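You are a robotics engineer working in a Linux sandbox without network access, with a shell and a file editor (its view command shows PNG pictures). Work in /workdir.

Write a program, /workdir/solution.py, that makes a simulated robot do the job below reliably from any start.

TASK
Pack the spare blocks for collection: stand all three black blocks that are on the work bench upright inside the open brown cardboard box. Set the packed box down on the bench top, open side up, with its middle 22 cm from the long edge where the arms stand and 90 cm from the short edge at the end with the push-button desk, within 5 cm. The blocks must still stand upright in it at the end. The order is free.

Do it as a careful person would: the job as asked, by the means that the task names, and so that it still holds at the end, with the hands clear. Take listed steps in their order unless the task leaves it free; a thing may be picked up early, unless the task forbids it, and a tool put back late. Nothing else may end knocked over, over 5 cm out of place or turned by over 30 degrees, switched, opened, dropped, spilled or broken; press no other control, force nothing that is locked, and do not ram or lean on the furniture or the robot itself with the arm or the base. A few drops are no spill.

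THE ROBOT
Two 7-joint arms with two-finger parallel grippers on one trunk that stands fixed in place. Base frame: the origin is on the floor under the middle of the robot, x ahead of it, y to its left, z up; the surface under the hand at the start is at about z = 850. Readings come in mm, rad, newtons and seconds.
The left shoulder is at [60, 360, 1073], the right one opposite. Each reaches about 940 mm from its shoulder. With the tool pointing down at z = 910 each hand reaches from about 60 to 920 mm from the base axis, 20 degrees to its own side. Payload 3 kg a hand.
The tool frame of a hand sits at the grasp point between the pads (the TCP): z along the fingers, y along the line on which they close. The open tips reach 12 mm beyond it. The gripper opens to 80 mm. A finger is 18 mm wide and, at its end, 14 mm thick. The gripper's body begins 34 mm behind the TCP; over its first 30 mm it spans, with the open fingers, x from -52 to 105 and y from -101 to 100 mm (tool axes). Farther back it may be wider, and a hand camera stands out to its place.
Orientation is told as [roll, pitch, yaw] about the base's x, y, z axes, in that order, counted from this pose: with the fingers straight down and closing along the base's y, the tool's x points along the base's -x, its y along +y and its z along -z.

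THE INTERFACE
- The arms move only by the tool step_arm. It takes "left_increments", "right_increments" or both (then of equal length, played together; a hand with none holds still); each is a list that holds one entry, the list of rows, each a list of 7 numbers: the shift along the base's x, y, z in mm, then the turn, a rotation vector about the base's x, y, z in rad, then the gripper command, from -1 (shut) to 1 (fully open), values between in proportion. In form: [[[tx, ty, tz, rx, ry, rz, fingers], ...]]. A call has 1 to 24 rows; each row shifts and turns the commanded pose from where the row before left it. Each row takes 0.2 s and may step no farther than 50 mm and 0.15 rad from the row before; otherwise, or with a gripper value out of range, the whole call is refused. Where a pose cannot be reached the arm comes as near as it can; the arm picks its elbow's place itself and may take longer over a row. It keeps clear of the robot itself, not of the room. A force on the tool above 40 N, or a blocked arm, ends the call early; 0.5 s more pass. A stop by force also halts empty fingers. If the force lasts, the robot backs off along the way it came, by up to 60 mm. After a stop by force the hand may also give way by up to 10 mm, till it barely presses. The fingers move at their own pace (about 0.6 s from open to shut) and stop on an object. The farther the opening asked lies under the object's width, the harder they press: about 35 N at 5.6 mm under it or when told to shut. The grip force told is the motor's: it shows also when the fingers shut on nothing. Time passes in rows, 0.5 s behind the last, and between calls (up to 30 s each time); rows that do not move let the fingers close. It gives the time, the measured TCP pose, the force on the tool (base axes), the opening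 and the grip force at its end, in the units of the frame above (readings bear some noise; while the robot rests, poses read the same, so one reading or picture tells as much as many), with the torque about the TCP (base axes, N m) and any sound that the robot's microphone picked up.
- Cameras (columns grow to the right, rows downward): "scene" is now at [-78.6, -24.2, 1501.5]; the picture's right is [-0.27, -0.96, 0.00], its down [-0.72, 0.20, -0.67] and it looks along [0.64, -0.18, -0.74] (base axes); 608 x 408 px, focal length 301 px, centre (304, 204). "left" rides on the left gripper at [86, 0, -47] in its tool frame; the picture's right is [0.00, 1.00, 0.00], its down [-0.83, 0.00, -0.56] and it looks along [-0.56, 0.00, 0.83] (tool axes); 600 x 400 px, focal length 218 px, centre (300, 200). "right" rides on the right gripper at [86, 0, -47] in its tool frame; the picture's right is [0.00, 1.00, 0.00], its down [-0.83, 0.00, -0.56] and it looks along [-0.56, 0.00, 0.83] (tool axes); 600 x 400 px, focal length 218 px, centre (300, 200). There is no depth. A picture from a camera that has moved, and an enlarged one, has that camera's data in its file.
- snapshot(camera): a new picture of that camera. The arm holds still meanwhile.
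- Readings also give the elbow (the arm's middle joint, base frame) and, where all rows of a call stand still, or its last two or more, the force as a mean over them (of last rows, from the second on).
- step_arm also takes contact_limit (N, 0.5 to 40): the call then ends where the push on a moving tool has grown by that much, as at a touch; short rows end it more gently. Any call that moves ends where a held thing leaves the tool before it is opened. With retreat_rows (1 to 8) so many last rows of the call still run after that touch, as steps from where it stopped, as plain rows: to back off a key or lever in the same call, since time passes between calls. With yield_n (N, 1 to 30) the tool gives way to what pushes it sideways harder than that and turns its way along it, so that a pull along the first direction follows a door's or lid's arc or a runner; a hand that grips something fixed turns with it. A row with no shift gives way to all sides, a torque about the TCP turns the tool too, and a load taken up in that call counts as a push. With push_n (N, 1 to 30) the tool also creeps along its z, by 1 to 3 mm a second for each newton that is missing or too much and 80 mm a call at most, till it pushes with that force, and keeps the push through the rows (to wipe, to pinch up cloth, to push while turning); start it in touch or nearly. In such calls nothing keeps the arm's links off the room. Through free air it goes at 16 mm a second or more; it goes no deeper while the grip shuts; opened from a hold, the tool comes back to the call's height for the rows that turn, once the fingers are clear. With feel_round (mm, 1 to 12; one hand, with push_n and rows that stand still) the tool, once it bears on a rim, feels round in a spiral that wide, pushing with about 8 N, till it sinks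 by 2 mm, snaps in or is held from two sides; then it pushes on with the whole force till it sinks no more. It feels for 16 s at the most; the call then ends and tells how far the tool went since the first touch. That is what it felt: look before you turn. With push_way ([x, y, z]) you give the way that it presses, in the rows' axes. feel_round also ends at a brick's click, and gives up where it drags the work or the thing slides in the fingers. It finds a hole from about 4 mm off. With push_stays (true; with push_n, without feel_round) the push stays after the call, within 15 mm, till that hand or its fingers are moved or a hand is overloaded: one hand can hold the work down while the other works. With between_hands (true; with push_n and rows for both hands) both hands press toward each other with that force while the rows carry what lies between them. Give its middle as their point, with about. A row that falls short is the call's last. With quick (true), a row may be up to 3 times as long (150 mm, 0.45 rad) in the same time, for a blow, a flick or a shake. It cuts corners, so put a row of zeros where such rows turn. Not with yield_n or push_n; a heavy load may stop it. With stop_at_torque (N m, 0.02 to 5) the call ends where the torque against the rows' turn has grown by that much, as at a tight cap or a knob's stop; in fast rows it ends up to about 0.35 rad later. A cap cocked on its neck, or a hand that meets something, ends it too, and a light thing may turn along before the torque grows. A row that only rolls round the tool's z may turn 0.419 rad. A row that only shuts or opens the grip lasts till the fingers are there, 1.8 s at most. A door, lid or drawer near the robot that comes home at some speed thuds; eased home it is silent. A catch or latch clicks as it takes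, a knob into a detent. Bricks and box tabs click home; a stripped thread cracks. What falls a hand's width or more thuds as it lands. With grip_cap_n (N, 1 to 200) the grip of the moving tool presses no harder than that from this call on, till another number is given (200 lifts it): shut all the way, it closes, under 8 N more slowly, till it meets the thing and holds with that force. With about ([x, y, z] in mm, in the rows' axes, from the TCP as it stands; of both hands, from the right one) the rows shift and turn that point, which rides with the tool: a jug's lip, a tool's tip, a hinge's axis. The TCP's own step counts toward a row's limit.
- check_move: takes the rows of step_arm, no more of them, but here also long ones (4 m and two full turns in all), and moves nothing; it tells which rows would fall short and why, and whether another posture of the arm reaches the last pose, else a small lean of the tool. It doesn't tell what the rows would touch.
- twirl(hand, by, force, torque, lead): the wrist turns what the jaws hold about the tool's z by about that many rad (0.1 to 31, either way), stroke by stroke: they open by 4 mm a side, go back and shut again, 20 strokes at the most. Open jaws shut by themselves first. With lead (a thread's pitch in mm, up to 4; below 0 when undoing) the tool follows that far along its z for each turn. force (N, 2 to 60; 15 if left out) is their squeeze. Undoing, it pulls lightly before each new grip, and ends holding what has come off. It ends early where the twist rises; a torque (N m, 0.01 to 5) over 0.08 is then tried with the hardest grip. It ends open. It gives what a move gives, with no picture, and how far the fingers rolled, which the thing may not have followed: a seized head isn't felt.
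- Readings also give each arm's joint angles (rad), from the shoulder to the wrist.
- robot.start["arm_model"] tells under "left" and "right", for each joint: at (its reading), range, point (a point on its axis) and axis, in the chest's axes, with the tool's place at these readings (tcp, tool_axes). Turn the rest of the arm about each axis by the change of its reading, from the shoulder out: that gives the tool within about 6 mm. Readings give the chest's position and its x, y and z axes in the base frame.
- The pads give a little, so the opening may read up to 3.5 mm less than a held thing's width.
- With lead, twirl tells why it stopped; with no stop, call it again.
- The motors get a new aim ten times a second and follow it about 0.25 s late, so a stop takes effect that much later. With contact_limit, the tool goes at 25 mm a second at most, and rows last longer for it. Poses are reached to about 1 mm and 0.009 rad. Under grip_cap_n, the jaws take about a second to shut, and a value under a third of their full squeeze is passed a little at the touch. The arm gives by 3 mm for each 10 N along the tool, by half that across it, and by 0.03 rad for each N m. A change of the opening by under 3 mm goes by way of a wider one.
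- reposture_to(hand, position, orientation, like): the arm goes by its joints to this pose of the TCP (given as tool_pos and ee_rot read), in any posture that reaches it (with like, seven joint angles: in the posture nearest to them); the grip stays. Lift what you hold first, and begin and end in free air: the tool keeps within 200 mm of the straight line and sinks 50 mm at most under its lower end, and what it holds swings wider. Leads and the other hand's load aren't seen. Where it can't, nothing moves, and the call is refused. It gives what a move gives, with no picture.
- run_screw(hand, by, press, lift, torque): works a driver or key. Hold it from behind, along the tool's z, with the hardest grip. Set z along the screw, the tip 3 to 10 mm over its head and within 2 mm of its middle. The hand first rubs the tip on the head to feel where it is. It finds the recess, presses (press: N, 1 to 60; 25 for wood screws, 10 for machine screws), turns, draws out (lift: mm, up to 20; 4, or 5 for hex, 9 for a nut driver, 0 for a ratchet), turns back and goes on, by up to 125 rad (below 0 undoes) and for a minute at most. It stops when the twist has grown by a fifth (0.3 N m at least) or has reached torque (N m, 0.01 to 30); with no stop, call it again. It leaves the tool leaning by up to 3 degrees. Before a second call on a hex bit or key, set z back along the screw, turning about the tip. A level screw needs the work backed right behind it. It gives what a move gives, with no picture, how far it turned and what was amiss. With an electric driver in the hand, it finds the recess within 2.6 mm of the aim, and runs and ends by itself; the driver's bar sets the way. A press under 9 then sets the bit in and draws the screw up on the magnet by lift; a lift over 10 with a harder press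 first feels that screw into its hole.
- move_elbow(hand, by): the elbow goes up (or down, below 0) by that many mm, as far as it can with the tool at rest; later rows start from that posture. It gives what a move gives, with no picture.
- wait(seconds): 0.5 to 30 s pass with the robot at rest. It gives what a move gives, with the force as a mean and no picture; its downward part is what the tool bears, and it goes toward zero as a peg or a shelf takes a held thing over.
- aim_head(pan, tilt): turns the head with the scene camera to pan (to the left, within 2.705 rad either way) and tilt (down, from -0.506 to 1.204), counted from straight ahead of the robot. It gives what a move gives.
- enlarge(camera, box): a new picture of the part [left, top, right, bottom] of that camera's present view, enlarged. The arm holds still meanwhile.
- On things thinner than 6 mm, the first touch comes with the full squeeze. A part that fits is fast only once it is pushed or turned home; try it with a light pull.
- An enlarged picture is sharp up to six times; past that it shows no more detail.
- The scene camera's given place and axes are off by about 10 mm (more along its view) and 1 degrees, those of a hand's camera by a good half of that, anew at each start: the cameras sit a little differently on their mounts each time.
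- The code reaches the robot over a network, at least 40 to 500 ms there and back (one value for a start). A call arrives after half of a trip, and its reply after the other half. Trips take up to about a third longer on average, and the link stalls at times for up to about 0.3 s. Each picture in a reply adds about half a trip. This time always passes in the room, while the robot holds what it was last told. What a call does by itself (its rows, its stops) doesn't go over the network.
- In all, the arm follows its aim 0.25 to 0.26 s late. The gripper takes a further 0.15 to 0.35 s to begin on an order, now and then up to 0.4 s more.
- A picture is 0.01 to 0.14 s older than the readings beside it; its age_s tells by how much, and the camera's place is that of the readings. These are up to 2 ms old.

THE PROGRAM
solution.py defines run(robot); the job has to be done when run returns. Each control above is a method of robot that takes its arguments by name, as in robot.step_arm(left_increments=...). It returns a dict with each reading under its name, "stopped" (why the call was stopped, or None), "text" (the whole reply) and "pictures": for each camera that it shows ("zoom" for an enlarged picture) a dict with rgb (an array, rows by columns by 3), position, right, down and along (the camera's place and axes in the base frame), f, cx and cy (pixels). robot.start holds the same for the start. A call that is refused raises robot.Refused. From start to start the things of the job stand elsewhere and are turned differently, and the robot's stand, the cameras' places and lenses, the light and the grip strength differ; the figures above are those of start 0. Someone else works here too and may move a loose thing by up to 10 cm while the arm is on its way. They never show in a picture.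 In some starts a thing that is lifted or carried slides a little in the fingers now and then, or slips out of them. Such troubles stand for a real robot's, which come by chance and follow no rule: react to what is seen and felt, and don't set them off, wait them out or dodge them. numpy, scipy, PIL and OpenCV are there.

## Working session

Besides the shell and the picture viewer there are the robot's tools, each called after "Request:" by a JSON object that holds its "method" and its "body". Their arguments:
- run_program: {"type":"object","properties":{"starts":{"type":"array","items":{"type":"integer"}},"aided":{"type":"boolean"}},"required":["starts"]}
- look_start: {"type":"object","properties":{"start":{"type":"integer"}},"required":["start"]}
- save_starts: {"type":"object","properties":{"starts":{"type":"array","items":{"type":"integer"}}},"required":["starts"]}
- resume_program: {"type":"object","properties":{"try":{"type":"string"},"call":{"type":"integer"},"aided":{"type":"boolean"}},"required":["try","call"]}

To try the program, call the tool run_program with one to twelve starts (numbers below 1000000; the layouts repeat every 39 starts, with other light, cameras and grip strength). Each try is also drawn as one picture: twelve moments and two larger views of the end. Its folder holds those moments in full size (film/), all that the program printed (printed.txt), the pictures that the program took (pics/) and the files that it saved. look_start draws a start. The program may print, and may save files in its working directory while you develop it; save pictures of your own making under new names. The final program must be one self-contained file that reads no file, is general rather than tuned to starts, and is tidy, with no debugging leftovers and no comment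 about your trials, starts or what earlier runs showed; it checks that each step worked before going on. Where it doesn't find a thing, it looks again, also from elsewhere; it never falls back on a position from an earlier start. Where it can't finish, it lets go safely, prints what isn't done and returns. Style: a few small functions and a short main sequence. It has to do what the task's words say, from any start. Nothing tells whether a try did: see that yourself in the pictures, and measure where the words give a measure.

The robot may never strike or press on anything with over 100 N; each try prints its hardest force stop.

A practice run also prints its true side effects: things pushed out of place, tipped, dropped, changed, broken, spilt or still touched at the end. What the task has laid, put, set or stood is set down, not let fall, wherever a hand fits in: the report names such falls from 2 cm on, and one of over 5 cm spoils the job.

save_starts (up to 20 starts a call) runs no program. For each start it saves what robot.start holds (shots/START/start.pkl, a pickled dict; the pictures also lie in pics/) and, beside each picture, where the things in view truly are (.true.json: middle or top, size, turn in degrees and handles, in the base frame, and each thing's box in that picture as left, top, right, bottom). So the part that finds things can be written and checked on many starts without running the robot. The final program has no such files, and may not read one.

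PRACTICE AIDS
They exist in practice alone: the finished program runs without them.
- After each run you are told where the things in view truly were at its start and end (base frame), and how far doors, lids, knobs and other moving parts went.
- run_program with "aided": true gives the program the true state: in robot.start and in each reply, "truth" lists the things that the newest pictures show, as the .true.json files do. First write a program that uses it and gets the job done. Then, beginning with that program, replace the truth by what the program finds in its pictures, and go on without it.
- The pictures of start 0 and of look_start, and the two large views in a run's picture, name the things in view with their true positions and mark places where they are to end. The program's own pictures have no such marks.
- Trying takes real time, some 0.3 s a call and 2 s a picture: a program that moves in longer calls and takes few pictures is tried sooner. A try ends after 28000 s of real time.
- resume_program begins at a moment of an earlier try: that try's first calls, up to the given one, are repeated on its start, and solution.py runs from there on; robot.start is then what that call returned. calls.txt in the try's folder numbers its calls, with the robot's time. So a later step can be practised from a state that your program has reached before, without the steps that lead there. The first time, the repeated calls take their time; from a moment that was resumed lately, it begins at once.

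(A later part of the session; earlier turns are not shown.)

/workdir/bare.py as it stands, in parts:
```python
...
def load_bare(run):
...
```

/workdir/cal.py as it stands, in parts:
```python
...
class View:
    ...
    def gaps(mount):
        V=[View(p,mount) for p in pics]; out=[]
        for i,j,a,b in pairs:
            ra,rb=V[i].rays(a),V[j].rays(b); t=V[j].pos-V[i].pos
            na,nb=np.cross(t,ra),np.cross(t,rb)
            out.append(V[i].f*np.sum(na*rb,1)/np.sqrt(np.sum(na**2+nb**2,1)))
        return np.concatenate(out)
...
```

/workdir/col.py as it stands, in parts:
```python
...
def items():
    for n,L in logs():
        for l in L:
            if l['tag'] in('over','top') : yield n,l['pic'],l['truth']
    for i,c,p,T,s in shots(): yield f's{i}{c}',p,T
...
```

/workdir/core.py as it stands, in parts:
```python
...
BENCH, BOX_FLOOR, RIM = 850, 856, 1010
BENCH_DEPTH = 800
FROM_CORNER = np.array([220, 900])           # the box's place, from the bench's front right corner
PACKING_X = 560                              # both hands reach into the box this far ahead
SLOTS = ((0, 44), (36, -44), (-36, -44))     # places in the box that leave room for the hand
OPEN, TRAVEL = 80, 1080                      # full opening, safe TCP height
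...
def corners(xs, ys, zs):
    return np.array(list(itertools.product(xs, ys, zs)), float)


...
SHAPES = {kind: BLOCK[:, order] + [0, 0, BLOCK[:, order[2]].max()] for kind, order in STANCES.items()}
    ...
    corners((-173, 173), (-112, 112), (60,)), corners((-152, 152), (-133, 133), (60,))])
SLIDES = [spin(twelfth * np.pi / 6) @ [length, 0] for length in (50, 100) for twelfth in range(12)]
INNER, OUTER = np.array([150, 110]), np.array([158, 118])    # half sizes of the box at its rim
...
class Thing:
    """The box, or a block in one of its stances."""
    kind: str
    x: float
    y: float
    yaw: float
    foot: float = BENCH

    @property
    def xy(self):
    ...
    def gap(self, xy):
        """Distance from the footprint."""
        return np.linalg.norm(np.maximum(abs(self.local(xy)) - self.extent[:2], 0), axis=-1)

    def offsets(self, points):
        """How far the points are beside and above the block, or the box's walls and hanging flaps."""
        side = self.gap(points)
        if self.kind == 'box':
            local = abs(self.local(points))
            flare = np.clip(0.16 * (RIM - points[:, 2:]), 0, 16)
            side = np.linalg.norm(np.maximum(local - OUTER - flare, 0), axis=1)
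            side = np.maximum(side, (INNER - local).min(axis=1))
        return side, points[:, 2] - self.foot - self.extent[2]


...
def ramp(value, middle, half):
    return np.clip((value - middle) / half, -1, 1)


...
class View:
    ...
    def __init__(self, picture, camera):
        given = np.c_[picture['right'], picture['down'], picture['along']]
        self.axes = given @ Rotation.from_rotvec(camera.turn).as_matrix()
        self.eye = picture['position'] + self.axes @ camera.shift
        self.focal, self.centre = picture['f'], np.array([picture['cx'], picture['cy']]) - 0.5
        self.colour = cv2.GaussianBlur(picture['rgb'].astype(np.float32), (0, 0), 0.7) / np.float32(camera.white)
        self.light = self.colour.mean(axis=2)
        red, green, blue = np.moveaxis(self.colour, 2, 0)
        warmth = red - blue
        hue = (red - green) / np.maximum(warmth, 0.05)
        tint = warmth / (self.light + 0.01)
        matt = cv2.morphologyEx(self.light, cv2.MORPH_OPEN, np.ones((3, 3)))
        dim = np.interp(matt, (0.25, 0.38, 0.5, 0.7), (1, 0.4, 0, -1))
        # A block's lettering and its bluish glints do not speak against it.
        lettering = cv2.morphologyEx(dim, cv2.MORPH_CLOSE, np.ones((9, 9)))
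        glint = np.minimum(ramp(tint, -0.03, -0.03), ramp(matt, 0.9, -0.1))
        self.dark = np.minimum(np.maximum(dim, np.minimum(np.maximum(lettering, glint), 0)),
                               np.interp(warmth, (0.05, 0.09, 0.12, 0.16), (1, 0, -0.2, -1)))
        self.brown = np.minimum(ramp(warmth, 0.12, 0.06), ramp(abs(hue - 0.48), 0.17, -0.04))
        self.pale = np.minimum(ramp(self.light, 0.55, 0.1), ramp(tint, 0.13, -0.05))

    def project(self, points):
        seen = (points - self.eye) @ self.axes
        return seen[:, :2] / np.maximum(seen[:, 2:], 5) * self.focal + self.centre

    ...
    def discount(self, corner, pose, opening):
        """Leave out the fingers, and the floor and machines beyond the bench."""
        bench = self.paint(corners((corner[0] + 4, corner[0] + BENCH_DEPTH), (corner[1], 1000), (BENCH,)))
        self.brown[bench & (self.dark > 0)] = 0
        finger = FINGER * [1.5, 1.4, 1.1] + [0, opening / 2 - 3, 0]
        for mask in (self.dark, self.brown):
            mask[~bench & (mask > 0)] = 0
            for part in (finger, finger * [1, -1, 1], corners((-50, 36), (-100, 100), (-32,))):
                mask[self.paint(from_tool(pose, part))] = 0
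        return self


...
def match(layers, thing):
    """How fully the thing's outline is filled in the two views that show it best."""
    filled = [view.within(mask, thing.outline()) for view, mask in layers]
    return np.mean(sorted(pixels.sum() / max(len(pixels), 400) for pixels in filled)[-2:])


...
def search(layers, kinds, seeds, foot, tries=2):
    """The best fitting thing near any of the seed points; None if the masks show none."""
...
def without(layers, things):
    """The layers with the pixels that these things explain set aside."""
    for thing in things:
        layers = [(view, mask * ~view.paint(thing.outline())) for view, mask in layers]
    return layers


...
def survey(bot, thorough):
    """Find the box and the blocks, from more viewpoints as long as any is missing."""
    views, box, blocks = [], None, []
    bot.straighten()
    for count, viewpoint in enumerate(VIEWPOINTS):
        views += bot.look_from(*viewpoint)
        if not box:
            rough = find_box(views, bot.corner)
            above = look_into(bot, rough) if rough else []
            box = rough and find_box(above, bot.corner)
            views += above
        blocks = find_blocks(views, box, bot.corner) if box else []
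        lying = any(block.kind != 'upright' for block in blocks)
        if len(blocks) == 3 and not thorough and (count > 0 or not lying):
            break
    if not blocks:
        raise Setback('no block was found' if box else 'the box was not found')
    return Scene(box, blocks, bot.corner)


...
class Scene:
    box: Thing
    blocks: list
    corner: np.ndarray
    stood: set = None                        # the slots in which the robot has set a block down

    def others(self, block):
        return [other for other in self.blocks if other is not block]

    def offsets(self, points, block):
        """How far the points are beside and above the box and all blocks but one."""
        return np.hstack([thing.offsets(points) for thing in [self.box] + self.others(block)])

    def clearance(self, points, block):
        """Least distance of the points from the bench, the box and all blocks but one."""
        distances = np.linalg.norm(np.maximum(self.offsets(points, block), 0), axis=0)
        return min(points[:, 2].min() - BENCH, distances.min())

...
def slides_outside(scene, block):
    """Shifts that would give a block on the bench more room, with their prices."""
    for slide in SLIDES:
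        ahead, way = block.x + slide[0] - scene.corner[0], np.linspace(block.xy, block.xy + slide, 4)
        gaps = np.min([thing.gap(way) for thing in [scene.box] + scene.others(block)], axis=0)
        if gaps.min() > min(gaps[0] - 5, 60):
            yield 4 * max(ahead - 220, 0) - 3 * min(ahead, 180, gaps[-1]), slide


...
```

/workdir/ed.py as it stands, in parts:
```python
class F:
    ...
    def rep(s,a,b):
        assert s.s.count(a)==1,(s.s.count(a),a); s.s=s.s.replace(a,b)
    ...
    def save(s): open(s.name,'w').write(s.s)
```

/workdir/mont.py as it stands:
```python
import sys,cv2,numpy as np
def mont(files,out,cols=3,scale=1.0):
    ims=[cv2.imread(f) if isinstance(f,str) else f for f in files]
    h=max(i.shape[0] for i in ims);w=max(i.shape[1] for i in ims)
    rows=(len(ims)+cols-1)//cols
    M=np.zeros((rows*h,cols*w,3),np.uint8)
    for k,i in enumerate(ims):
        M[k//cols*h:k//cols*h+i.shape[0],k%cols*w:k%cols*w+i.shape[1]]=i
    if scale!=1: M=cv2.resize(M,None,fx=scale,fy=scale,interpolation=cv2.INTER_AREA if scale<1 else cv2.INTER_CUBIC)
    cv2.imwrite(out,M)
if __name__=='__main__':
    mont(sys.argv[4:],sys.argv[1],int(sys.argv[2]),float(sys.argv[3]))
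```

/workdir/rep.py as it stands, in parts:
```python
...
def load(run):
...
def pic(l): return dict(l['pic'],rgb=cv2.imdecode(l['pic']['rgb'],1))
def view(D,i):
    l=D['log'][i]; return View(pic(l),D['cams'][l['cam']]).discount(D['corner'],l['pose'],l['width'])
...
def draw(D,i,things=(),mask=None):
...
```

```bash
cd /workdir && cat rep.py; sed -n 325,396p core.py; OMP_NUM_THREADS=1 timeout 560 python bare.py 045_start1041 4 5 6 7 8 9 10 11 12 13 14 15 16 2>&1 | sed 's/np.float64//g; s/array//g' | cut -c1-520
```

```text
import pickle, cv2, numpy as np, time, glob
import core
from core import *
from mont import mont
np.set_printoptions(suppress=True, precision=1, linewidth=200)
Thing.__repr__ = lambda s: f'<{s.kind} {s.x:.0f} {s.y:.0f} {np.degrees(s.yaw):.0f}{" in" if s.boxed else ""}>'
def load(run):
    f=glob.glob(f'runs/{run}/**/log.pkl',recursive=True)[0]
    D=pickle.load(open(f,'rb'))
    if 'cameras' in D: D['cams']={h:Camera(**c) for h,c in D['cameras'].items()}
    else:
        M=pickle.load(open('rot.pkl','rb')); D['cams']={}
        for h in SIDE:
            L=[l for l in D['log'] if l['cam']==h and l['tag']=='cal']
            c=Camera(D['white'][h],np.radians(M[run,h][:3])); c.shift=mount_shift([pic(l) for l in L],L[-1]['pose'],c); D['cams'][h]=c
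    return D
def surveys(D):
    G=[];cur=[]
    for i,l in enumerate(D['log']):
        if l['tag']=='survey':
            if abs(l['pose'][0]-330)<3 and l['cam']=='left' and cur: G.append(cur); cur=[]
            cur.append(i)
    return G+[cur]
def as_thing(t):
    h = t['foot_top_z'][1] - t['foot_top_z'][0]
    kind = 'upright' if t['tilt'] < 4 else 'flat' if abs(t['tilt'] - 90) < 4 and h < 42 else 'on edge' if abs(t['tilt'] - 90) < 4 and abs(h - 72) < 4 else None
    if kind is None or t['foot_top_z'][0]>860: return None
    return Thing(kind,*t['centre'][:2],np.radians(t['yaw']+(90 if kind=='flat' else 0)),856 if t['foot_top_z'][0]>853 else 850)
def pic(l): return dict(l['pic'],rgb=cv2.imdecode(l['pic']['rgb'],1))
def view(D,i):
    l=D['log'][i]; return View(pic(l),D['cams'][l['cam']]).discount(D['corner'],l['pose'],l['width'])
def truth(D,idx):
    T={}
    for i in idx:
        for t in D['log'][i]['truth']:
            if t['name']=='black block' and not any(k != 'box' and np.linalg.norm(np.subtract(k, t['centre'])) < 10 for k in T): T[tuple(t['centre'])]=t
            if t['name']=='open cardboard box': T.setdefault('box',t)
            if t['name']=='ship carton': T['box']=dict(t,centre=t['top'])
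    box=T.pop('box',None)
    if box: box=Thing('box',*box['centre'][:2],np.radians(box['yaw']))
    return box,list(T.values())
def draw(D,i,things=(),mask=None):
    v=view(D,i); im=pic(D['log'][i])['rgb'][:,:,::-1].copy()
    if mask is not None:
        m=getattr(v,mask) if isinstance(mask,str) else mask
        im=np.dstack([((np.clip(m,-1,1)+1)*127).astype(np.uint8)]*3).copy()
    for t in things:
        h=cv2.convexHull(np.round(16*v.project(t.outline())).astype(np.int32))
        cv2.polylines(im,[h],True,(0,0,255) if t.kind!='box' else (0,200,0),1,cv2.LINE_AA,4)
    cv2.putText(im,f"{i} {D['log'][i]['cam']} {D['log'][i]['tag']}",(5,15),0,0.5,(255,0,0),1)
    return im
    filled = [view.within(mask, thing.outline()) for view, mask in layers]
    return np.mean(sorted(pixels.sum() / max(len(pixels), 400) for pixels in filled)[-2:])


def fit(layers, guess, inertia=0.0):
    """Shift and turn the guess until its outline fits; inertia holds it where the views say nothing."""
    start, scale = np.array([guess.x, guess.y, guess.yaw]), np.array([1, 1, guess.extent[0]])

    def score(x):
        return cover(layers, Thing(guess.kind, *x, guess.foot)) - inertia * np.sum(((x - start) * scale) ** 2)

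    return Thing(guess.kind, *climb(score, start, 10 / scale), guess.foot)


def search(layers, kinds, seeds, foot, tries=2):
    """The best fitting thing near any of the seed points; None if the masks show none."""
    votes = np.array([view.sample(mask, seeds) for view, mask in layers])
    seeds = seeds[(votes.max(axis=0) > 0.5) & (votes.min(axis=0) > -0.5)]
    if not len(seeds):
        return None
    score, fits = partial(cover, layers), []
    for kind in kinds:
        guesses = [max((Thing(kind, x, y, yaw, foot) for x, y, _ in seeds[::1 + len(seeds) // 60]), key=score)
                   for yaw in np.arange(8) * np.pi / 8]
        best = guesses.index(max(guesses, key=score))
        fits += [fit(layers, guesses[best - turn]) for turn in range(0, 8, 8 // tries)]
    return max(fits, key=score)


def without(layers, things):
    """The layers with the pixels that these things explain set aside."""
    for thing in things:
        layers = [(view, mask * ~view.paint(thing.outline())) for view, mask in layers]
    return layers


def box_layers(views):
    return [(view, view.brown) for view in views]


def block_layers(views, box, boxed):
    """The dark masks for blocks in the box, or else around it. Pixels that refute a block count double."""
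    layers = []
    for view in views:
        mouth = view.paint(box.place(corners((-152, 152), (-112, 112), (RIM - BENCH,))))
        hidden = ~mouth if boxed else mouth | view.paint(box.outline()) & (view.dark < 0)
        layers.append((view, np.minimum(view.dark, 2 * view.dark) * ~hidden))
    return layers


def find_box(views, corner):
    seeds = corners(corner[0] + np.arange(100, 720, 40), np.arange(-600, 600, 40), (BENCH + 90,))
    box = search(box_layers(views), ['box'], seeds, BENCH, tries=8)
    if box and match(box_layers(views), box) > 0.35:
        return replace(box, yaw=QUARTER + wrap(box.yaw - QUARTER, np.pi))
    return None


def arrange(layers, seeds, foot, blocks):
    """Add blocks while dark pixels call for them, and revise each beside the others: (evidence, block) pairs."""
    def best_beside(others, seeds):
        for other in others:
            seeds = seeds[other.gap(seeds) > 12]
        block = search(without(layers, others), STANCES, seeds, foot)
        return [block] if block and all(other.gap(block.xy) > 8 for other in others) else []

    def evidence(block):
        return match(without(layers, set(blocks) - {block}), block)

    while len(blocks) < 3 and (more := [block for block in best_beside(blocks, seeds) if evidence(block) > 0.2]):
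        blocks = blocks + more
    for _ in range(len(blocks) * min(len(blocks), 2)):
{'left': Camera(white=([155.1, 159.1, 160.7], dtype=float32), turn=([ 0., -0., -0.]), shift=([ 3.8,  8.3, -5.6])), 'right': Camera(white=([157.7, 161.7, 159.4], dtype=float32), turn=([ 0., -0., -0.]), shift=([-2.1, -4.3,  0.4]))} [ 292. -898.]
4 [35, 36, 37, 38, 39] <box 558 19 90> [<upright 440 -336 176>, <upright 451 368 183>, <upright 471 -512 -1>] [('left', ([ 450.1,  367.4, 1052.1,    0. ,   -0. ,    0. ])), ('left', ([449.4, 369.5, 981. ,   0. ,  -0. ,   0. ]))]
5 [45, 46, 47, 48, 49] <box 558 18 90> [<upright 440 -336 -4>, <upright 471 -512 0>, <upright 605 56 181 in>] [('right', ([ 438.5, -336.2, 1050.6,    0. ,   -0. ,   -0.1])), ('right', ([ 437.4, -334.9,  978.8,    0. ,   -0. ,    0. ]))]
6 [54, 55, 56, 57, 58, 59, 60] <box 558 19 90> [<upright 471 -512 1>, <upright 604 57 -0 in>, <flat 714 -267 91>] [('right', ([ 468.8, -511.3, 1052.3,   -0. ,   -0. ,    0. ])), ('right', ([ 469.6, -510.9,  979.8,   -0. ,   -0. ,    0. ]))]
7 [64, 65, 66, 67, 68, 69, 70] <box 558 18 90> [<on edge 595 -283 8>, <upright 605 56 180 in>, <flat 701 -268 163>] [('right', ([ 593.6, -283.1, 1051.2,   -0. ,   -0. ,    0.1])), ('right', ([ 595.9, -289. ,  955. ,   -0. ,   -0. ,    0.1]))]
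8 [73, 74, 75, 76, 77, 78, 79] <box 558 18 90> [<on edge 476 -630 270>, <upright 606 56 181 in>, <flat 713 -266 91>] [('right', ([ 475.8, -654.6, 1048.3,   -0. ,    0.8,   -1.6])), ('right', ([ 472.6, -659. ,  953.8,   -0. ,    0.8,   -1.6]))]
9 [82, 83, 84, 85, 86, 87, 88] <box 558 18 90> [<upright 480 -630 96>, <upright 607 56 179 in>, <flat 713 -268 90>] [('right', ([ 478.8, -629.8, 1052.2,   -0. ,   -0. ,    1.7])), ('right', ([ 475.5, -628.1,  979.6,    0. ,   -0. ,    1.6]))]
10 [94, 95, 96, 97, 98, 99, 100] <box 558 19 90> [<upright 514 20 0 in>, <upright 603 56 -0 in>, <flat 713 -268 90>] [('right', ([ 708.3, -265.2, 1052.4,   -0. ,   -0. ,    1.5])), ('right', ([ 712.1, -250.5,  919.9,   -0. ,   -0. ,    1.6]))]
11 [103, 104, 105, 106, 107, 108, 109] <box 558 19 90> [<upright 514 20 181 in>, <upright 603 56 1 in>, <flat 712 -267 90>] [('right', ([ 712.2, -267.2, 1052.4,   -0. ,   -0. ,    1.6])), ('right', ([ 712.9, -251.6,  919.6,   -0. ,   -0. ,    1.6]))]
12 [112, 113, 114, 115, 116, 117, 118, 119, 120] <box 557 19 90> [<upright 514 20 1 in>, <upright 603 56 179 in>, <flat 712 -266 91>] [('left', ([ 330.4,  240.7, 1250.8,   -0. ,   -0. ,   -0. ])), ('right', ([ 329.6, -240.2, 1250.8,    0. ,   -0. ,   -0. ]))]
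13 [121, 122, 123, 124, 125, 126, 127] <box 557 18 90> [<upright 514 20 180 in>, <upright 603 56 0 in>, <flat 624 -313 100>] [('right', ([ 622.5, -312.4, 1051.7,   -0. ,   -0. ,   -1.4])), ('right', ([ 625.6, -317.7,  919.5,   -0. ,   -0. ,   -1.4]))]
14 [130, 131, 132, 133, 134, 135, 136] <box 558 18 90> [<upright 514 19 181 in>, <upright 604 56 0 in>, <flat 625 -312 100>] [('right', ([ 626.7, -334.7, 1051.3,   -0. ,   -0. ,   -1.4])), ('right', ([ 628.7, -339.6,  919.6,   -0. ,   -0. ,   -1.4]))]
15 [139, 140, 141, 142, 143, 144, 145, 146, 147] <box 558 19 90> [<upright 514 20 -0 in>, <upright 603 56 0 in>, <flat 625 -312 99>] [('left', ([ 332.2,  239.2, 1252. ,   -0. ,   -0. ,   -0. ])), ('right', ([ 332.1, -241.6, 1251.1,    0. ,   -0. ,   -0. ]))]
16 [148, 149, 150, 151, 152, 153, 154] <box 558 18 90> [<upright 513 19 181 in>, <flat 543 -356 118>, <upright 603 56 0 in>] [('right', ([ 542.8, -355.6, 1050.2,   -0. ,   -0. ,   -1.1])), ('right', ([ 543.3, -359.4,  918.9,   -0. ,   -0. ,   -1. ]))]
```

```bash
cd /workdir && cat mont.py; cat > /tmp/v1.py <<'E'
import sys; sys.path.append('/workdir')
from bare import *
D=load_bare('045_start1041')
pickle.dump(D,open('/tmp/d1041.pkl','wb'))
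ims=[draw(D,i) for i in (57,59,101,102,110,111,124,128,129,137,138,151)]
cv2.imwrite('v/a.png',np.vstack([np.hstack(ims[i:i+3]) for i in range(0,12,3)]))
E
OMP_NUM_THREADS=1 python /tmp/v1.py
```

```text
import sys,cv2,numpy as np
def mont(files,out,cols=3,scale=1.0):
    ims=[cv2.imread(f) if isinstance(f,str) else f for f in files]
    h=max(i.shape[0] for i in ims);w=max(i.shape[1] for i in ims)
    rows=(len(ims)+cols-1)//cols
    M=np.zeros((rows*h,cols*w,3),np.uint8)
    for k,i in enumerate(ims):
        M[k//cols*h:k//cols*h+i.shape[0],k%cols*w:k%cols*w+i.shape[1]]=i
    if scale!=1: M=cv2.resize(M,None,fx=scale,fy=scale,interpolation=cv2.INTER_AREA if scale<1 else cv2.INTER_CUBIC)
    cv2.imwrite(out,M)
if __name__=='__main__':
    mont(sys.argv[4:],sys.argv[1],int(sys.argv[2]),float(sys.argv[3]))
```

View /workdir/v/a.png

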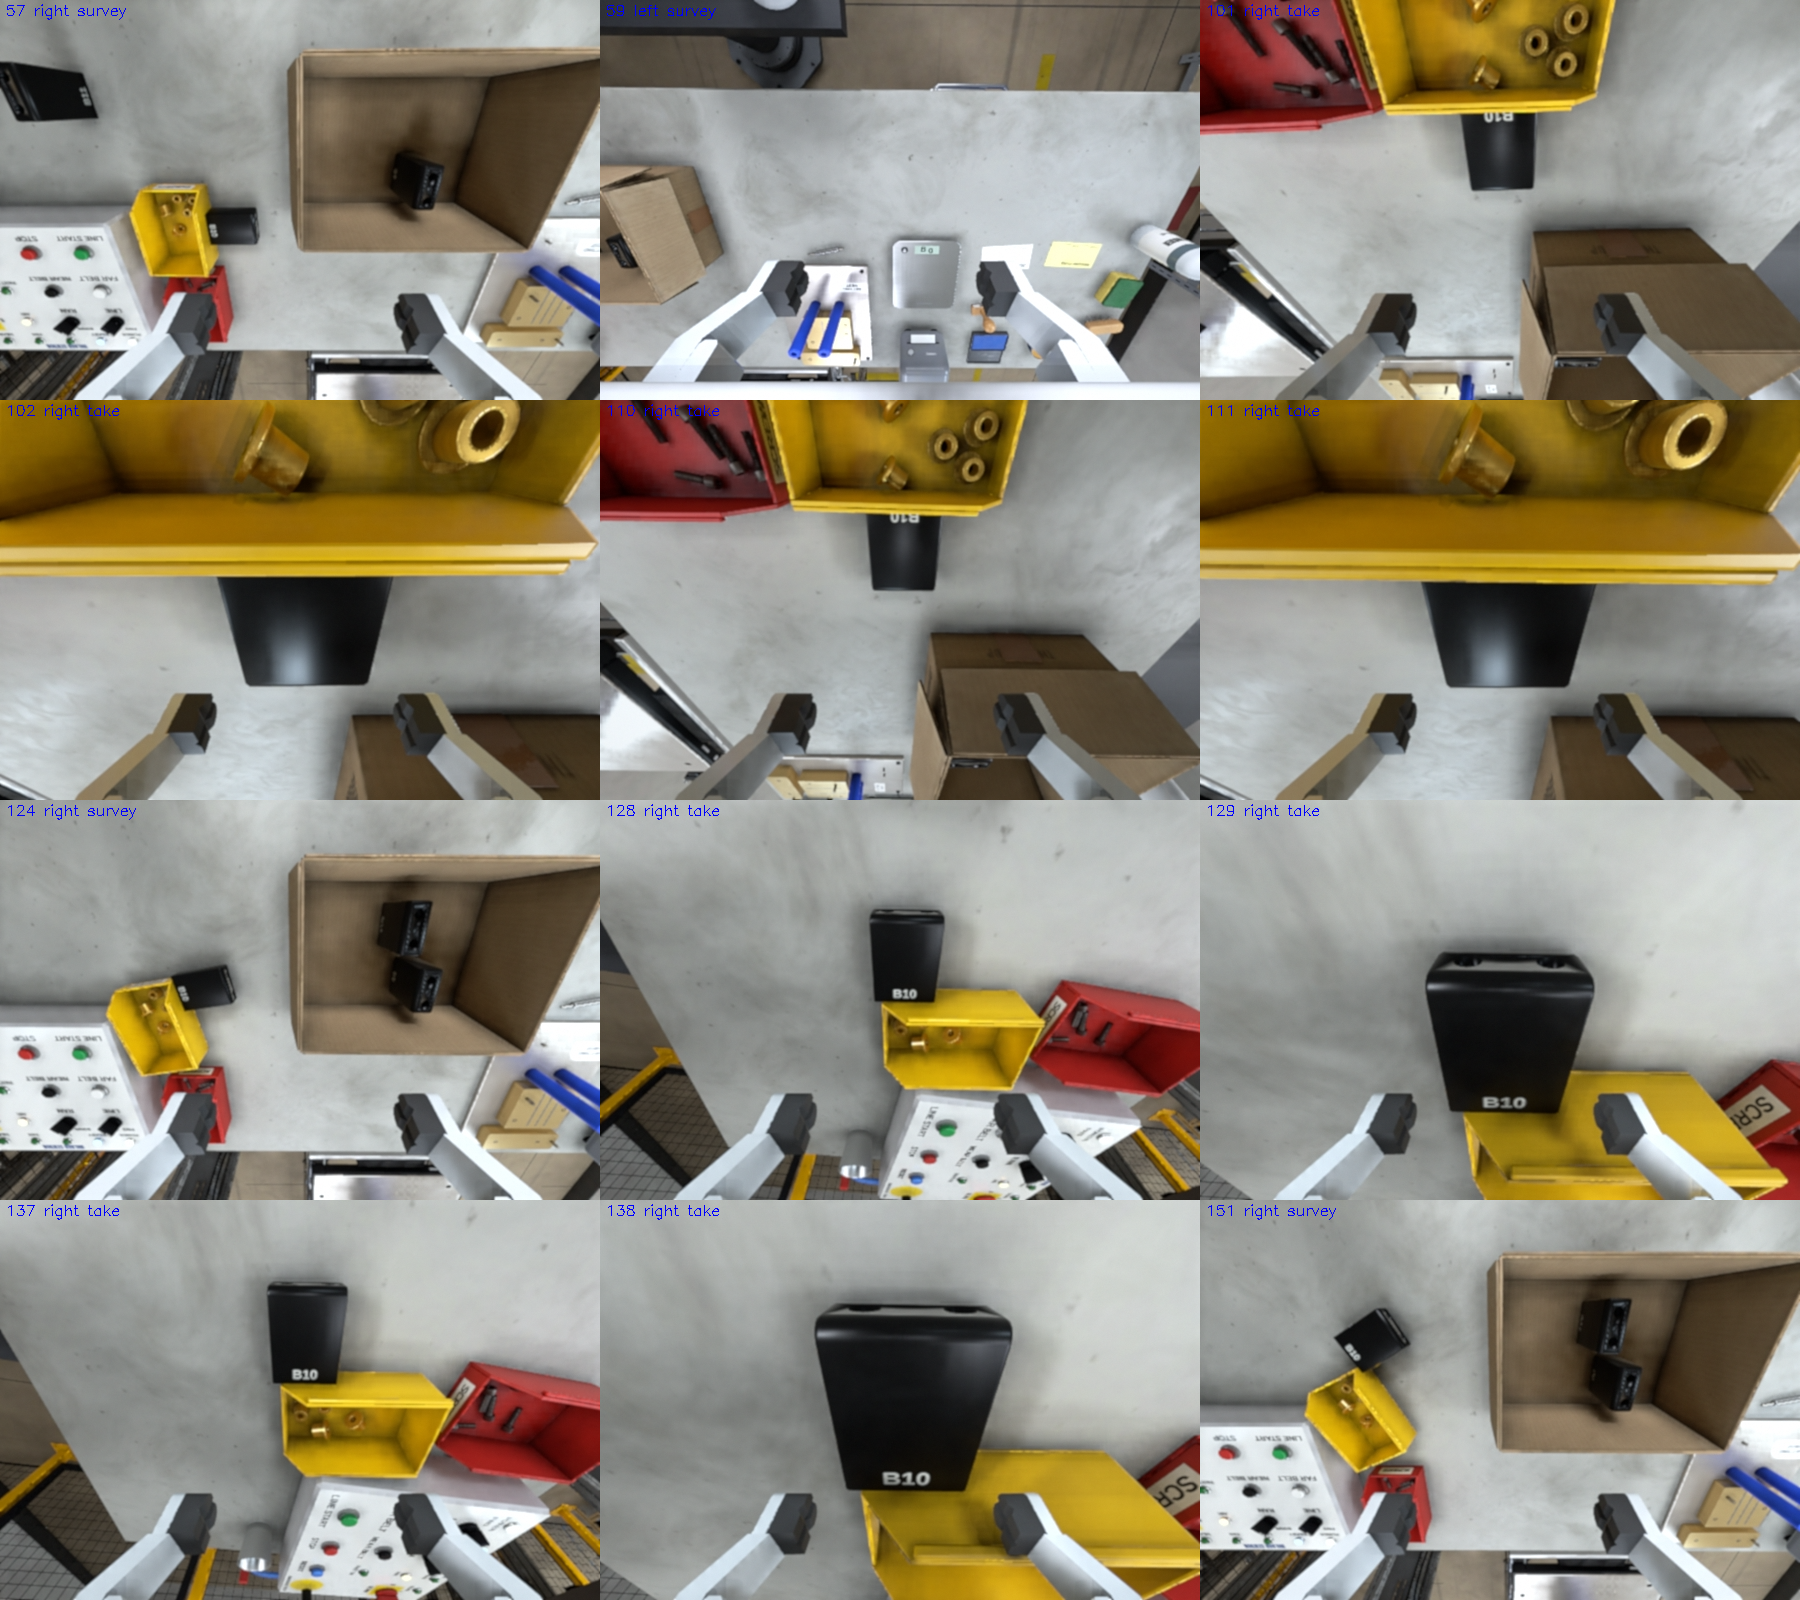

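```bash
cd /workdir && OMP_NUM_THREADS=1 timeout 560 python bare.py 045_start1031 6 7 8 9 10 11 12 13 14 15 16 17 18 2>&1 | sed 's/np.float64//g; s/array//g; s/  */ /g' | cut -c1-330; python - <<'E'
import json,glob
seen={}
for f in glob.glob('/workdir/shots/*/pics/*.true.json'):
    T=json.load(open(f))['things']
    be=[t for t in T if t['name']=='work bench']
    if not be: continue
    c=[be[0]['top'][0]-420,be[0]['top'][1]-1100]
    for t in T:
        p=t.get('centre',t.get('top'))
        if t['name'] in('black block','open cardboard box','ship carton','pivot bush','cap screw','plug gauge'): continue
        seen.setdefault((t['name'],str(t.get('size'))),set()).add((round(p[0]-c[0]),round(p[1]-c[1]),round(p[2])))
for k,v in sorted(seen.items()): print(k,sorted(v)[:6])
E
```

```text
{'left': Camera(white=([163.7, 146.9, 130.3], dtype=float32), turn=([-0., 0., 0.]), shift=([0. , 6.5, 9.4])), 'right': Camera(white=([173.2, 162.6, 151.3], dtype=float32), turn=([-0., -0., -0.]), shift=([-1.3, 0.4, -4.2]))} [ 342. -1000.]
6 [59, 60, 61, 62, 63, 64, 65] <box 561 -73 92> [<flat 503 -387 301>, <flat 583 -376 301>, <upright 612 -34 2 in>] [('left', ([ 331.9, 239.9, 1250.2, 0. , -0. , -0. ])), ('right', ([ 330.3, -239.5, 1251.3, -0. , -0. , -0. ]))]
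7 [66, 67, 68, 69, 70, 71, 72] <box 561 -73 92> [<flat 453 -438 302>, <flat 585 -375 301>, <upright 612 -34 1 in>] [('right', ([ 450.6, -433.9, 1050.6, -0. , -0. , 2.1])), ('right', ([ 451.9, -438.4, 918.2, -0. , -0. , 2.1]))]
8 [75, 76, 77, 78, 79, 80, 81] <box 561 -73 92> [<flat 493 -569 272>, <flat 585 -375 300>, <upright 612 -34 181 in>] [('right', ([ 491.8, -591.5, 1049.1, 0. , 0.8, -1.5])), ('right', ([ 489.4, -596.3, 917.6, 0. , 0.8, -1.6]))]
9 [84, 85, 86, 87, 88, 89, 90] <box 561 -73 92> [<upright 493 -569 183>, <flat 586 -375 301>, <upright 610 -34 180 in>] [('right', ([ 492.6, -570.2, 1053.6, -0. , -0. , 0. ])), ('right', ([ 492.5, -568.5, 981.3, -0. , -0. , 0. ]))]
10 [93, 94, 95, 96, 97, 98, 99] <box 561 -73 92> [<on edge 618 -548 9>, <flat 586 -376 301>, <upright 612 -34 180 in>] [('right', ([ 614. , -544.4, 1047.4, -0. , -0. , 0.2])), ('right', ([ 612.4, -542.2, 951.5, 0. , -0. , 0.1]))]
11 [102, 103, 104, 105, 106, 107, 108] <box 561 -73 92> [<on edge 522 -610 271>, <flat 585 -374 301>, <upright 612 -34 183 in>] [('right', ([ 522.1, -635.5, 1050.3, -0. , 0.8, -1.6])), ('right', ([ 519.6, -635.4, 953.9, -0. , 0.8, -1.6]))]
12 [111, 112, 113, 114, 115, 116, 117] <box 561 -73 92> [<upright 524 -613 92>, <flat 585 -375 301>, <upright 612 -34 2 in>] [('right', ([ 522.6, -612.3, 1052.3, -0. , -0. , 1.6])), ('right', ([ 522.2, -611. , 982.6, -0. , -0. , 1.6]))]
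13 [121, 122, 123, 124, 125, 126, 127] <box 561 -73 92> [<flat 623 -482 335>, <flat 586 -377 300>, <upright 612 -34 1 in>] [('right', ([ 622.5, -478.1, 1051.9, -0. , -0. , -0.4])), ('right', ([ 625.6, -480.1, 917.3, -0. , -0. , -0.4]))]
14 [130, 131, 132, 133, 134, 135, 136] <box 561 -73 92> [<flat 623 -482 335>, <flat 586 -378 300>, <upright 611 -34 182 in>] [('right', ([ 642.4, -486. , 1052.9, -0. , -0. , 2.7])), ('right', ([ 644.6, -490. , 919.7, -0. , -0. , 2.7]))]
15 [139, 140, 141, 142, 143, 144, 145, 146, 147] <box 561 -73 92> [<flat 623 -482 335>, <flat 586 -378 299>, <upright 610 -33 182 in>] [('left', ([ 329.5, 239.5, 1250.3, -0. , -0. , -0. ])), ('right', ([ 330.7, -239.5, 1252.1, -0. , -0. , -0. ]))]
16 [148, 149, 150, 151, 152, 153, 154] <box 561 -73 92> [<flat 575 -571 334>, <flat 585 -375 299>, <upright 610 -34 182 in>] [('right', ([ 574.4, -566.4, 1050.5, -0. , -0. , -0.4])), ('right', ([ 577.8, -568.7, 916.6, -0. , -0. , -0.4]))]
17 [157, 158, 159, 160, 161, 162, 163] <box 561 -73 92> [<flat 586 -376 301>, <flat 547 -587 288>, <upright 612 -34 1 in>] [('right', ([ 544.6, -586.3, 1047.3, 0. , -0. , 1.9])), ('right', ([ 551.7, -591.2, 916.6, 0. , -0. , 1.9]))]
18 [166, 167, 168, 169, 170, 171, 172] <box 561 -73 92> [<flat 493 -571 272>, <flat 586 -375 300>, <upright 611 -34 2 in>] [('right', ([ 491.5, -594.7, 1048.6, -0. , 0.8, -1.5])), ('right', ([ 493. , -598.9, 919.3, -0. , 0.8, -1.5]))]
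('far belt button', 'None') [(525, 375, 943)]
('line start button', 'None') [(435, 375, 943)]
('parts bin', '[110.0, 170.0, 70.0]') [(420, 530, 885)]
('parts scale', '[170.0, 220.0, 18.0]') [(440, 1590, 859)]
('parts scale tare button', 'None') [(354, 1535, 869)]
('reset button', 'None') [(435, 185, 943)]
('stop button', 'None') [(435, 280, 943)]
('work bench', '[2080.0, 800.0]') [(420, 1100, 850)]
```

```bash
cd /workdir && cat > /tmp/v2.py <<'E'
import sys; sys.path.append('/workdir')
from bare import *
D=pickle.load(open('/tmp/d1041.pkl','rb'))
c=D['corner']; print(c)
def wire(im,v,xs,ys,zs,col):
    P=corners(xs,ys,zs); p=v.project(P)
    for i in range(8):
        for j in range(i):
            if (P[i]!=P[j]).sum()==1: cv2.line(im,tuple(np.round(p[i]*2*16+8).astype(int)),tuple(np.round(p[j]*2*16+8).astype(int)),col,1,cv2.LINE_AA,4)
ims=[]
for i in (3,7,9,60):
    v=view(D,i); im=cv2.resize(pic(D['log'][i])['rgb'][:,:,::-1].copy(),None,fx=2,fy=2,interpolation=cv2.INTER_CUBIC)
    wire(im,v,c[0]+np.array([375,755]),c[1]+np.array([20,440]),(850,935),(255,0,0))
    wire(im,v,710+np.array([-85,85]),-370+np.array([-55,55]),(850,920),(0,0,255))
    ims.append(im[200:800,:900] if i!=7 else im[200:800,300:])
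mont(ims,'v/a.png',2)
E
OMP_NUM_THREADS=1 python /tmp/v2.py
```

```text
[ 292. -898.]
```

View /workdir/v/a.png

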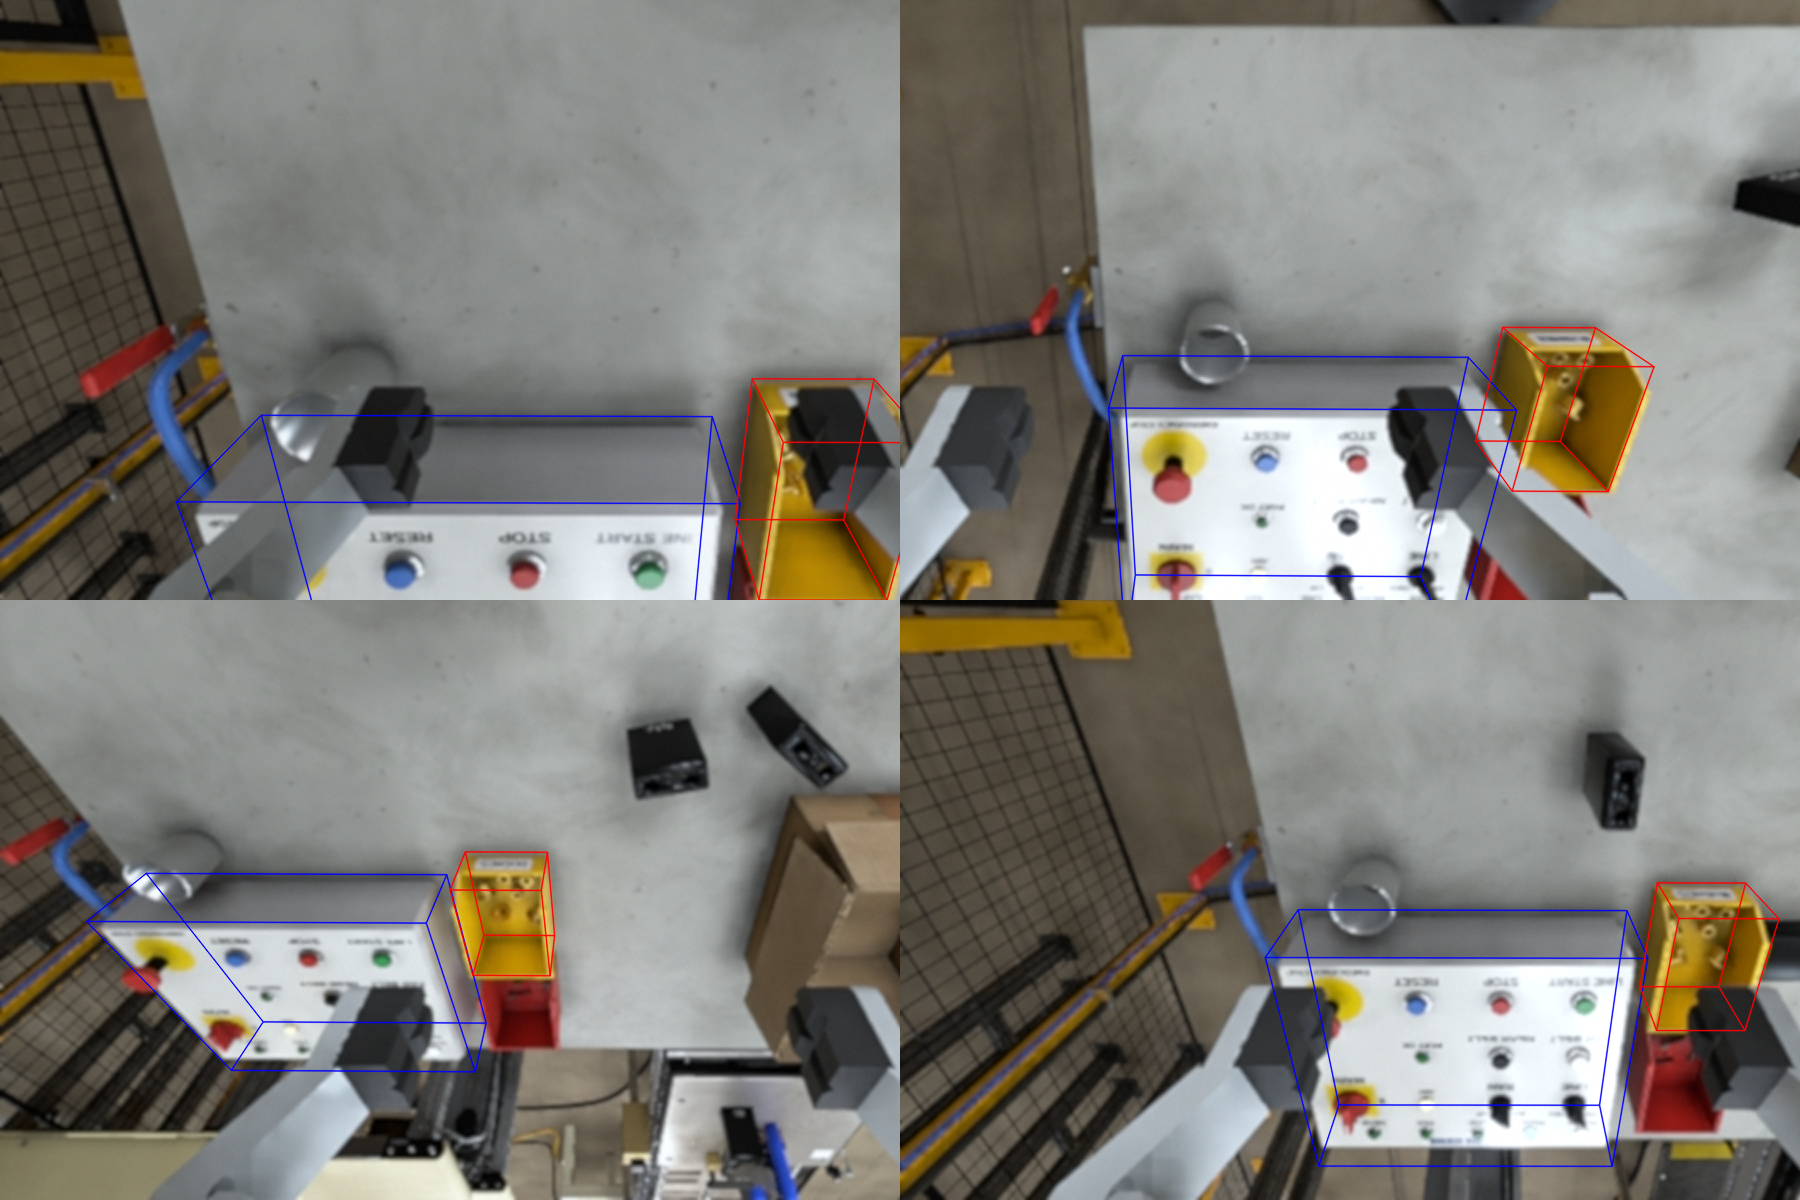

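```bash
cd /workdir && cat ed.py && cp core.py core_v6.py && cat > /tmp/e1.py <<'E'
import sys; sys.path.append('/workdir')
from ed import F
f=F('/workdir/core.py')
f.rep("""FROM_CORNER = np.array([220, 900])           # the box's place, from the bench's front right corner
""","""FROM_CORNER = np.array([220, 900])           # the box's place, from the bench's front right corner
DESK = np.array([565, 230])                  # the middle of the built-in push-button desk, likewise
""")
f.rep("""SLIDES = [""","""SHAPES['bin'] = corners((-85, 85), (-55, 55), (0, 70))
SHAPES['desk'] = corners((-190, 190), (-210, 210), (0, 100))
SLIDES = [""")
f.rep('''"""The box, or a block in one of its stances."""''','''"""The box, a block in one of its stances, or an obstacle."""''')
f.rep('''"""How far the points are beside and above the block, or the box's walls and hanging flaps."""''','''"""How far the points are beside and above the thing; of the box, its walls and hanging flaps."""''')
f.rep("""        self.pale = np""","""        self.yellow = np.minimum(ramp(tint, 1.25, 0.2), ramp(abs(hue - 0.3), 0.3, -0.1))
        self.dark[(self.yellow > 0) & (warmth > 0.3)] = 0        # the bin may hide a block
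        self.pale = np""")
f.rep("for mask in (self.dark, self.brown):","for mask in (self.dark, self.brown, self.yellow):")
f.rep('''def arrange(layers''','''def find_obstacles(views, box, corner):
    """The push-button desk, and the yellow parts bin if the views show it."""
    layers = without([(view, view.yellow) for view in views], [box])
    seeds = corners(corner[0] + np.arange(20, 780, 30), np.arange(corner[1], 900, 30), (BENCH + 35,))
    found = search(layers, ['bin'], seeds, BENCH)
    return [Thing('desk', *corner + DESK, 0)] + ([found] if found and match(layers, found) > 0.1 else [])


def arrange(layers''')
f.rep("return Scene(box, blocks, bot.corner)","return Scene(box, blocks, find_obstacles(views, box, bot.corner), bot.corner)")
f.rep("""    blocks: list
    corner""","""    blocks: list
    obstacles: list
    corner""")
f.rep('''    def offsets(self, points, block):
        """How far the points are beside and above the box and all blocks but one."""
        return np.hstack([thing.offsets(points) for thing in [self.box] + self.others(block)])
''','''    def around(self, block):
        """Everything on the bench but this block."""
        return [self.box, *self.obstacles, *self.others(block)]

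    def offsets(self, points, block):
        """How far the points are beside and above each thing around the block."""
        return np.hstack([thing.offsets(points) for thing in self.around(block)])
''')
f.rep('"""Least distance of the points from the bench, the box and all blocks but one."""','"""Least distance of the points from the bench and the things around the block."""')
f.rep("""        gaps = np.min([thing.gap(way) for thing in [scene.box] + scene.others(block)], axis=0)
        if gaps.min() > min(gaps[0] - 5, 60):
            yield 4 * max(ahead - 220, 0) - 3 * min(ahead, 180, gaps[-1]), slide
""","""        gaps = np.transpose([thing.gap(way) for thing in scene.around(block)])
        if (gaps > np.minimum(gaps[0] - 5, 60)).all():
            yield 4 * max(ahead - 220, 0) - 3 * min(ahead, 180, *gaps[-1]), slide
""")
f.save()
E
python /tmp/e1.py && diff core_v6.py core.py | wc -l; ls runs | tr '\n' ' '; cat simplan.py; cat fuzz.py
```

```text
class F:
    def __init__(s,name): s.name=name; s.s=open(name).read()
    def rep(s,a,b):
        assert s.s.count(a)==1,(s.s.count(a),a); s.s=s.s.replace(a,b)
    def between(s,a,b,new):
        assert s.s.count(a)==1,(s.s.count(a),a)
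        i=s.s.index(a); j=s.s.index(b,i); s.s=s.s[:i]+new+s.s[j:]
    def save(s): open(s.name,'w').write(s.s)
58
003_start0 004_start0 004_start24 005_start1 005_start25 006_start1 007_start1 007_start2 007_start25 007_start3 007_start4 007_start5 008_start1 008_start3 008_start4 009_start2 010_start2 011_start2 012_start0 012_start2 013_start0 013_start2 013_start5 014_start0 014_start2 014_start5 015_start1 015_start23 015_start25 015_start3 015_start4 016_start1 017_start1 018_start1 018_start3 019_start12 019_start17 019_start22 020_start18 020_start6 020_start7 021_start22 022_start22 023_start22 024_start22 025_start10 025_start11 025_start8 025_start9 026_start13 027_start13 028_start13 029_start13 030_start14 030_start15 030_start16 031_start15 032_start13 032_start16 033_start19 033_start20 033_start21 033_start24 034_start39 034_start40 034_start42 034_start45 035_start41 035_start43 035_start44 035_start46 035_start51 035_start56 035_start57 035_start61 035_start62 035_start64 036_start26 036_start27 036_start28 036_start29 036_start30 036_start31 037_start32 037_start33 037_start34 037_start35 037_start36 037_start37 037_start38 038_start32 039_start32 040_start28 040_start32 040_start36 041_start32 041_start5 042_start32 042_start9 043_start1007 043_start1008 043_start1009 043_start1010 043_start1011 043_start1012 043_start1013 043_start1014 043_start1015 043_start1016 043_start1017 043_start1018 044_start1019 044_start1020 044_start1021 044_start1022 044_start1023 044_start1024 044_start1025 044_start1026 044_start1027 044_start1028 044_start1029 044_start1030 045_start1031 045_start1032 045_start1033 045_start1034 045_start1035 045_start1036 045_start1037 045_start1038 045_start1039 045_start1040 045_start1041 045_start1042 # offline: play the planner on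 the true layouts with a fake reach check
import json,glob,sys
from rep import *
class B:
    def can_reach(s,paths): return all(250<np.linalg.norm(wrist(p)-[60,360*SIDE[hand],1073])<803 for hand,path in paths.items() for p in path)
def layout(s):
    T={}
    for f in glob.glob(f'shots/{s}/**/*.true.json',recursive=True):
        J=json.load(open(f)); J=J if isinstance(J,list) else [v for v in J.values() if isinstance(v,list)][0]
        for t in J: T[t['name'],tuple(t.get('centre',t.get('top',[0])))]=t
    be=[t for (k,_),t in T.items() if k=='work bench']
    if not be: return
    c=np.array(be[0]['top'][:2])-[420,1100]
    bl=[Thing('upright',*p[:2],np.radians(t['yaw'])) for (k,p),t in T.items() if k=='black block' and p[0]-c[0]<800]
    bx=[Thing('box',*p[:2],QUARTER+wrap(np.radians(t['yaw'])-QUARTER,np.pi)) for (k,p),t in T.items() if k=='open cardboard box']
    return Scene(bx[0],bl,c,set())
if __name__=='__main__':
  for s in map(int,sys.argv[1:]):
    sc=layout(s)
    if not sc: continue
    line=f'{s}:'
    for _ in range(12):
        t0=time.process_time(); done=False
        for kind,blocks in wishes(sc):
            ms=[plan(B(),sc,b,kind(sc,b),0) for b in blocks]
            if any(ms):
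                m=min(filter(None,ms)); sc.blocks=sc.others(m.block)+[m.target]; sc.stood|={sc.slot_of(m.target)}-{None}
                line+=f" {kind.__name__[:4]}{(m.block.xy-sc.corner).round()}>{(m.target.xy-sc.corner).round()}{[round(p[2]-m.end[2]) for p in m.path[::2]]}L{m.path[1][0]-sc.corner[0]:.0f}{'P' if m.grip.pitch else ''}{'W' if m.grip.width(m.block)>50 else ''} {time.process_time()-t0:.1f}s" if kind is parking else f" pack{'P' if m.grip.pitch else ''}{'W' if m.grip.width(m.block)>50 else ''}"; done=True; break
            elif blocks: line+=' STUCK'
        if not done:
            if len(sc.stood)==3: break
            sc.box=sc.packing_way()[-1]; line+=' BOX'
    print(line.replace('. ',',').replace(' .','').replace('.]',']'),flush=True)
# offline: the main loop on an ideal world with slips and noise, to find loops and dead ends
import sys
from simplan import *
def overlap(sc,b,new):
    P=new.place(lattice(*zip(new.extent*[-1,-1,0],new.extent*[1,1,0])))
    if any(o.gap(P).min()<2 for o in sc.others(b)): return True
    L=abs(sc.box.local(P))
    return not (L<INNER-2).all() if new.boxed else sc.box.gap(P).min()<2
def land(sc,b,xy,spread,rs):
    for _ in range(300):
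        p=xy+rs.randn(2)*spread; kind=rs.choice(['upright','flat','on edge'],p=[.35,.6,.05])
        new=Thing(kind,*p,rs.rand()*2*np.pi,BOX_FLOOR if (abs(sc.box.local(p))<INNER).all() else BENCH)
        if not overlap(sc,b,new) and 25<p[0]-sc.corner[0]<330+300*new.boxed: return new
        spread+=0.5
    return b
def episode(seed):
    rs=np.random.RandomState(seed); sc=None
    while not sc: sc=layout(rs.randint(26))
    out=[]; drags=misses=0
    for n in range(50):
        if drags>7: break
        sc.stood&={sc.slot_of(b) for b in sc.blocks}
        if len(sc.stood)==3: return True,out
        wanted=[b for _,bs in wishes(sc) for b in bs]
        if not wanted:
            old,sc.box=sc.box,sc.packing_way()[-1]; sc.box=replace(sc.box,x=sc.box.x+rs.randn()*3,y=sc.box.y+rs.randn()*3); out.append('BOX')
            sc.blocks=[Thing(b.kind,*sc.box.at(*old.local(b.xy)),b.yaw+sc.box.yaw-old.yaw,b.foot) if b.boxed else b for b in sc.blocks]
        elif m:=best_move(B(),sc,300*misses):
            b=m.block; sc.stood.discard(sc.slot_of(b)); drags=misses=0
            if rs.rand()<SLIP:
                i=rs.randint(len(m.path)//2)*2; u=rs.rand(); p=m.path[i]*u+m.path[i+1]*(1-u)
                new=land(sc,b,p[:2],20+0.25*(p[2]-m.end[2]),rs); out.append(f'slip{b}>{new}')
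            else:
                t=m.target; new=replace(t,x=t.x+rs.randn()*3,y=t.y+rs.randn()*3,yaw=t.yaw+rs.randn()*0.05); sc.stood|={sc.slot_of(t)}-{None}; out.append(f'{b}>{t}')
            sc.blocks=sc.others(b)+[new]
        else:
            drags+=1
            for b in wanted:
                if w:=drag_plan(B(),sc,b,60*(drags-1)):
                    new=b
                    for u in np.linspace(0,1,10):
                        c=replace(b,x=b.x+u*w[3][0],y=b.y+u*w[3][1])
                        if u and overlap(sc,b,c): break
                        new=c
                    sc.blocks=sc.others(b)+[new]; out.append(f'drag{b}>{new}'); break
            else:
                out.append(f'STUCK {sc.box} {sc.blocks}'); misses+=1
                if misses>1: pickle.dump(sc,open(f'/tmp/fz{seed}.pkl','wb')); return False,out
    out.append(f'END {sc.box} {sc.blocks}'); pickle.dump(sc,open(f'/tmp/fz{seed}.pkl','wb')); return False,out
SLIP=0.3
for seed in range(int(sys.argv[1]),int(sys.argv[2])) if __name__=='__main__' else ():
    t0=time.process_time(); ok,out=episode(seed)
    print(seed,ok,len(out),'slips',sum(o[:4]=='slip' for o in out),'drags',sum(o[:4]=='drag' for o in out),f'{time.process_time()-t0:.0f}s',flush=True)
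    if not ok or len(out)>10+3*sum(o[:4]=='slip' for o in out): print('    '+'\n    '.join(out),flush=True)
```

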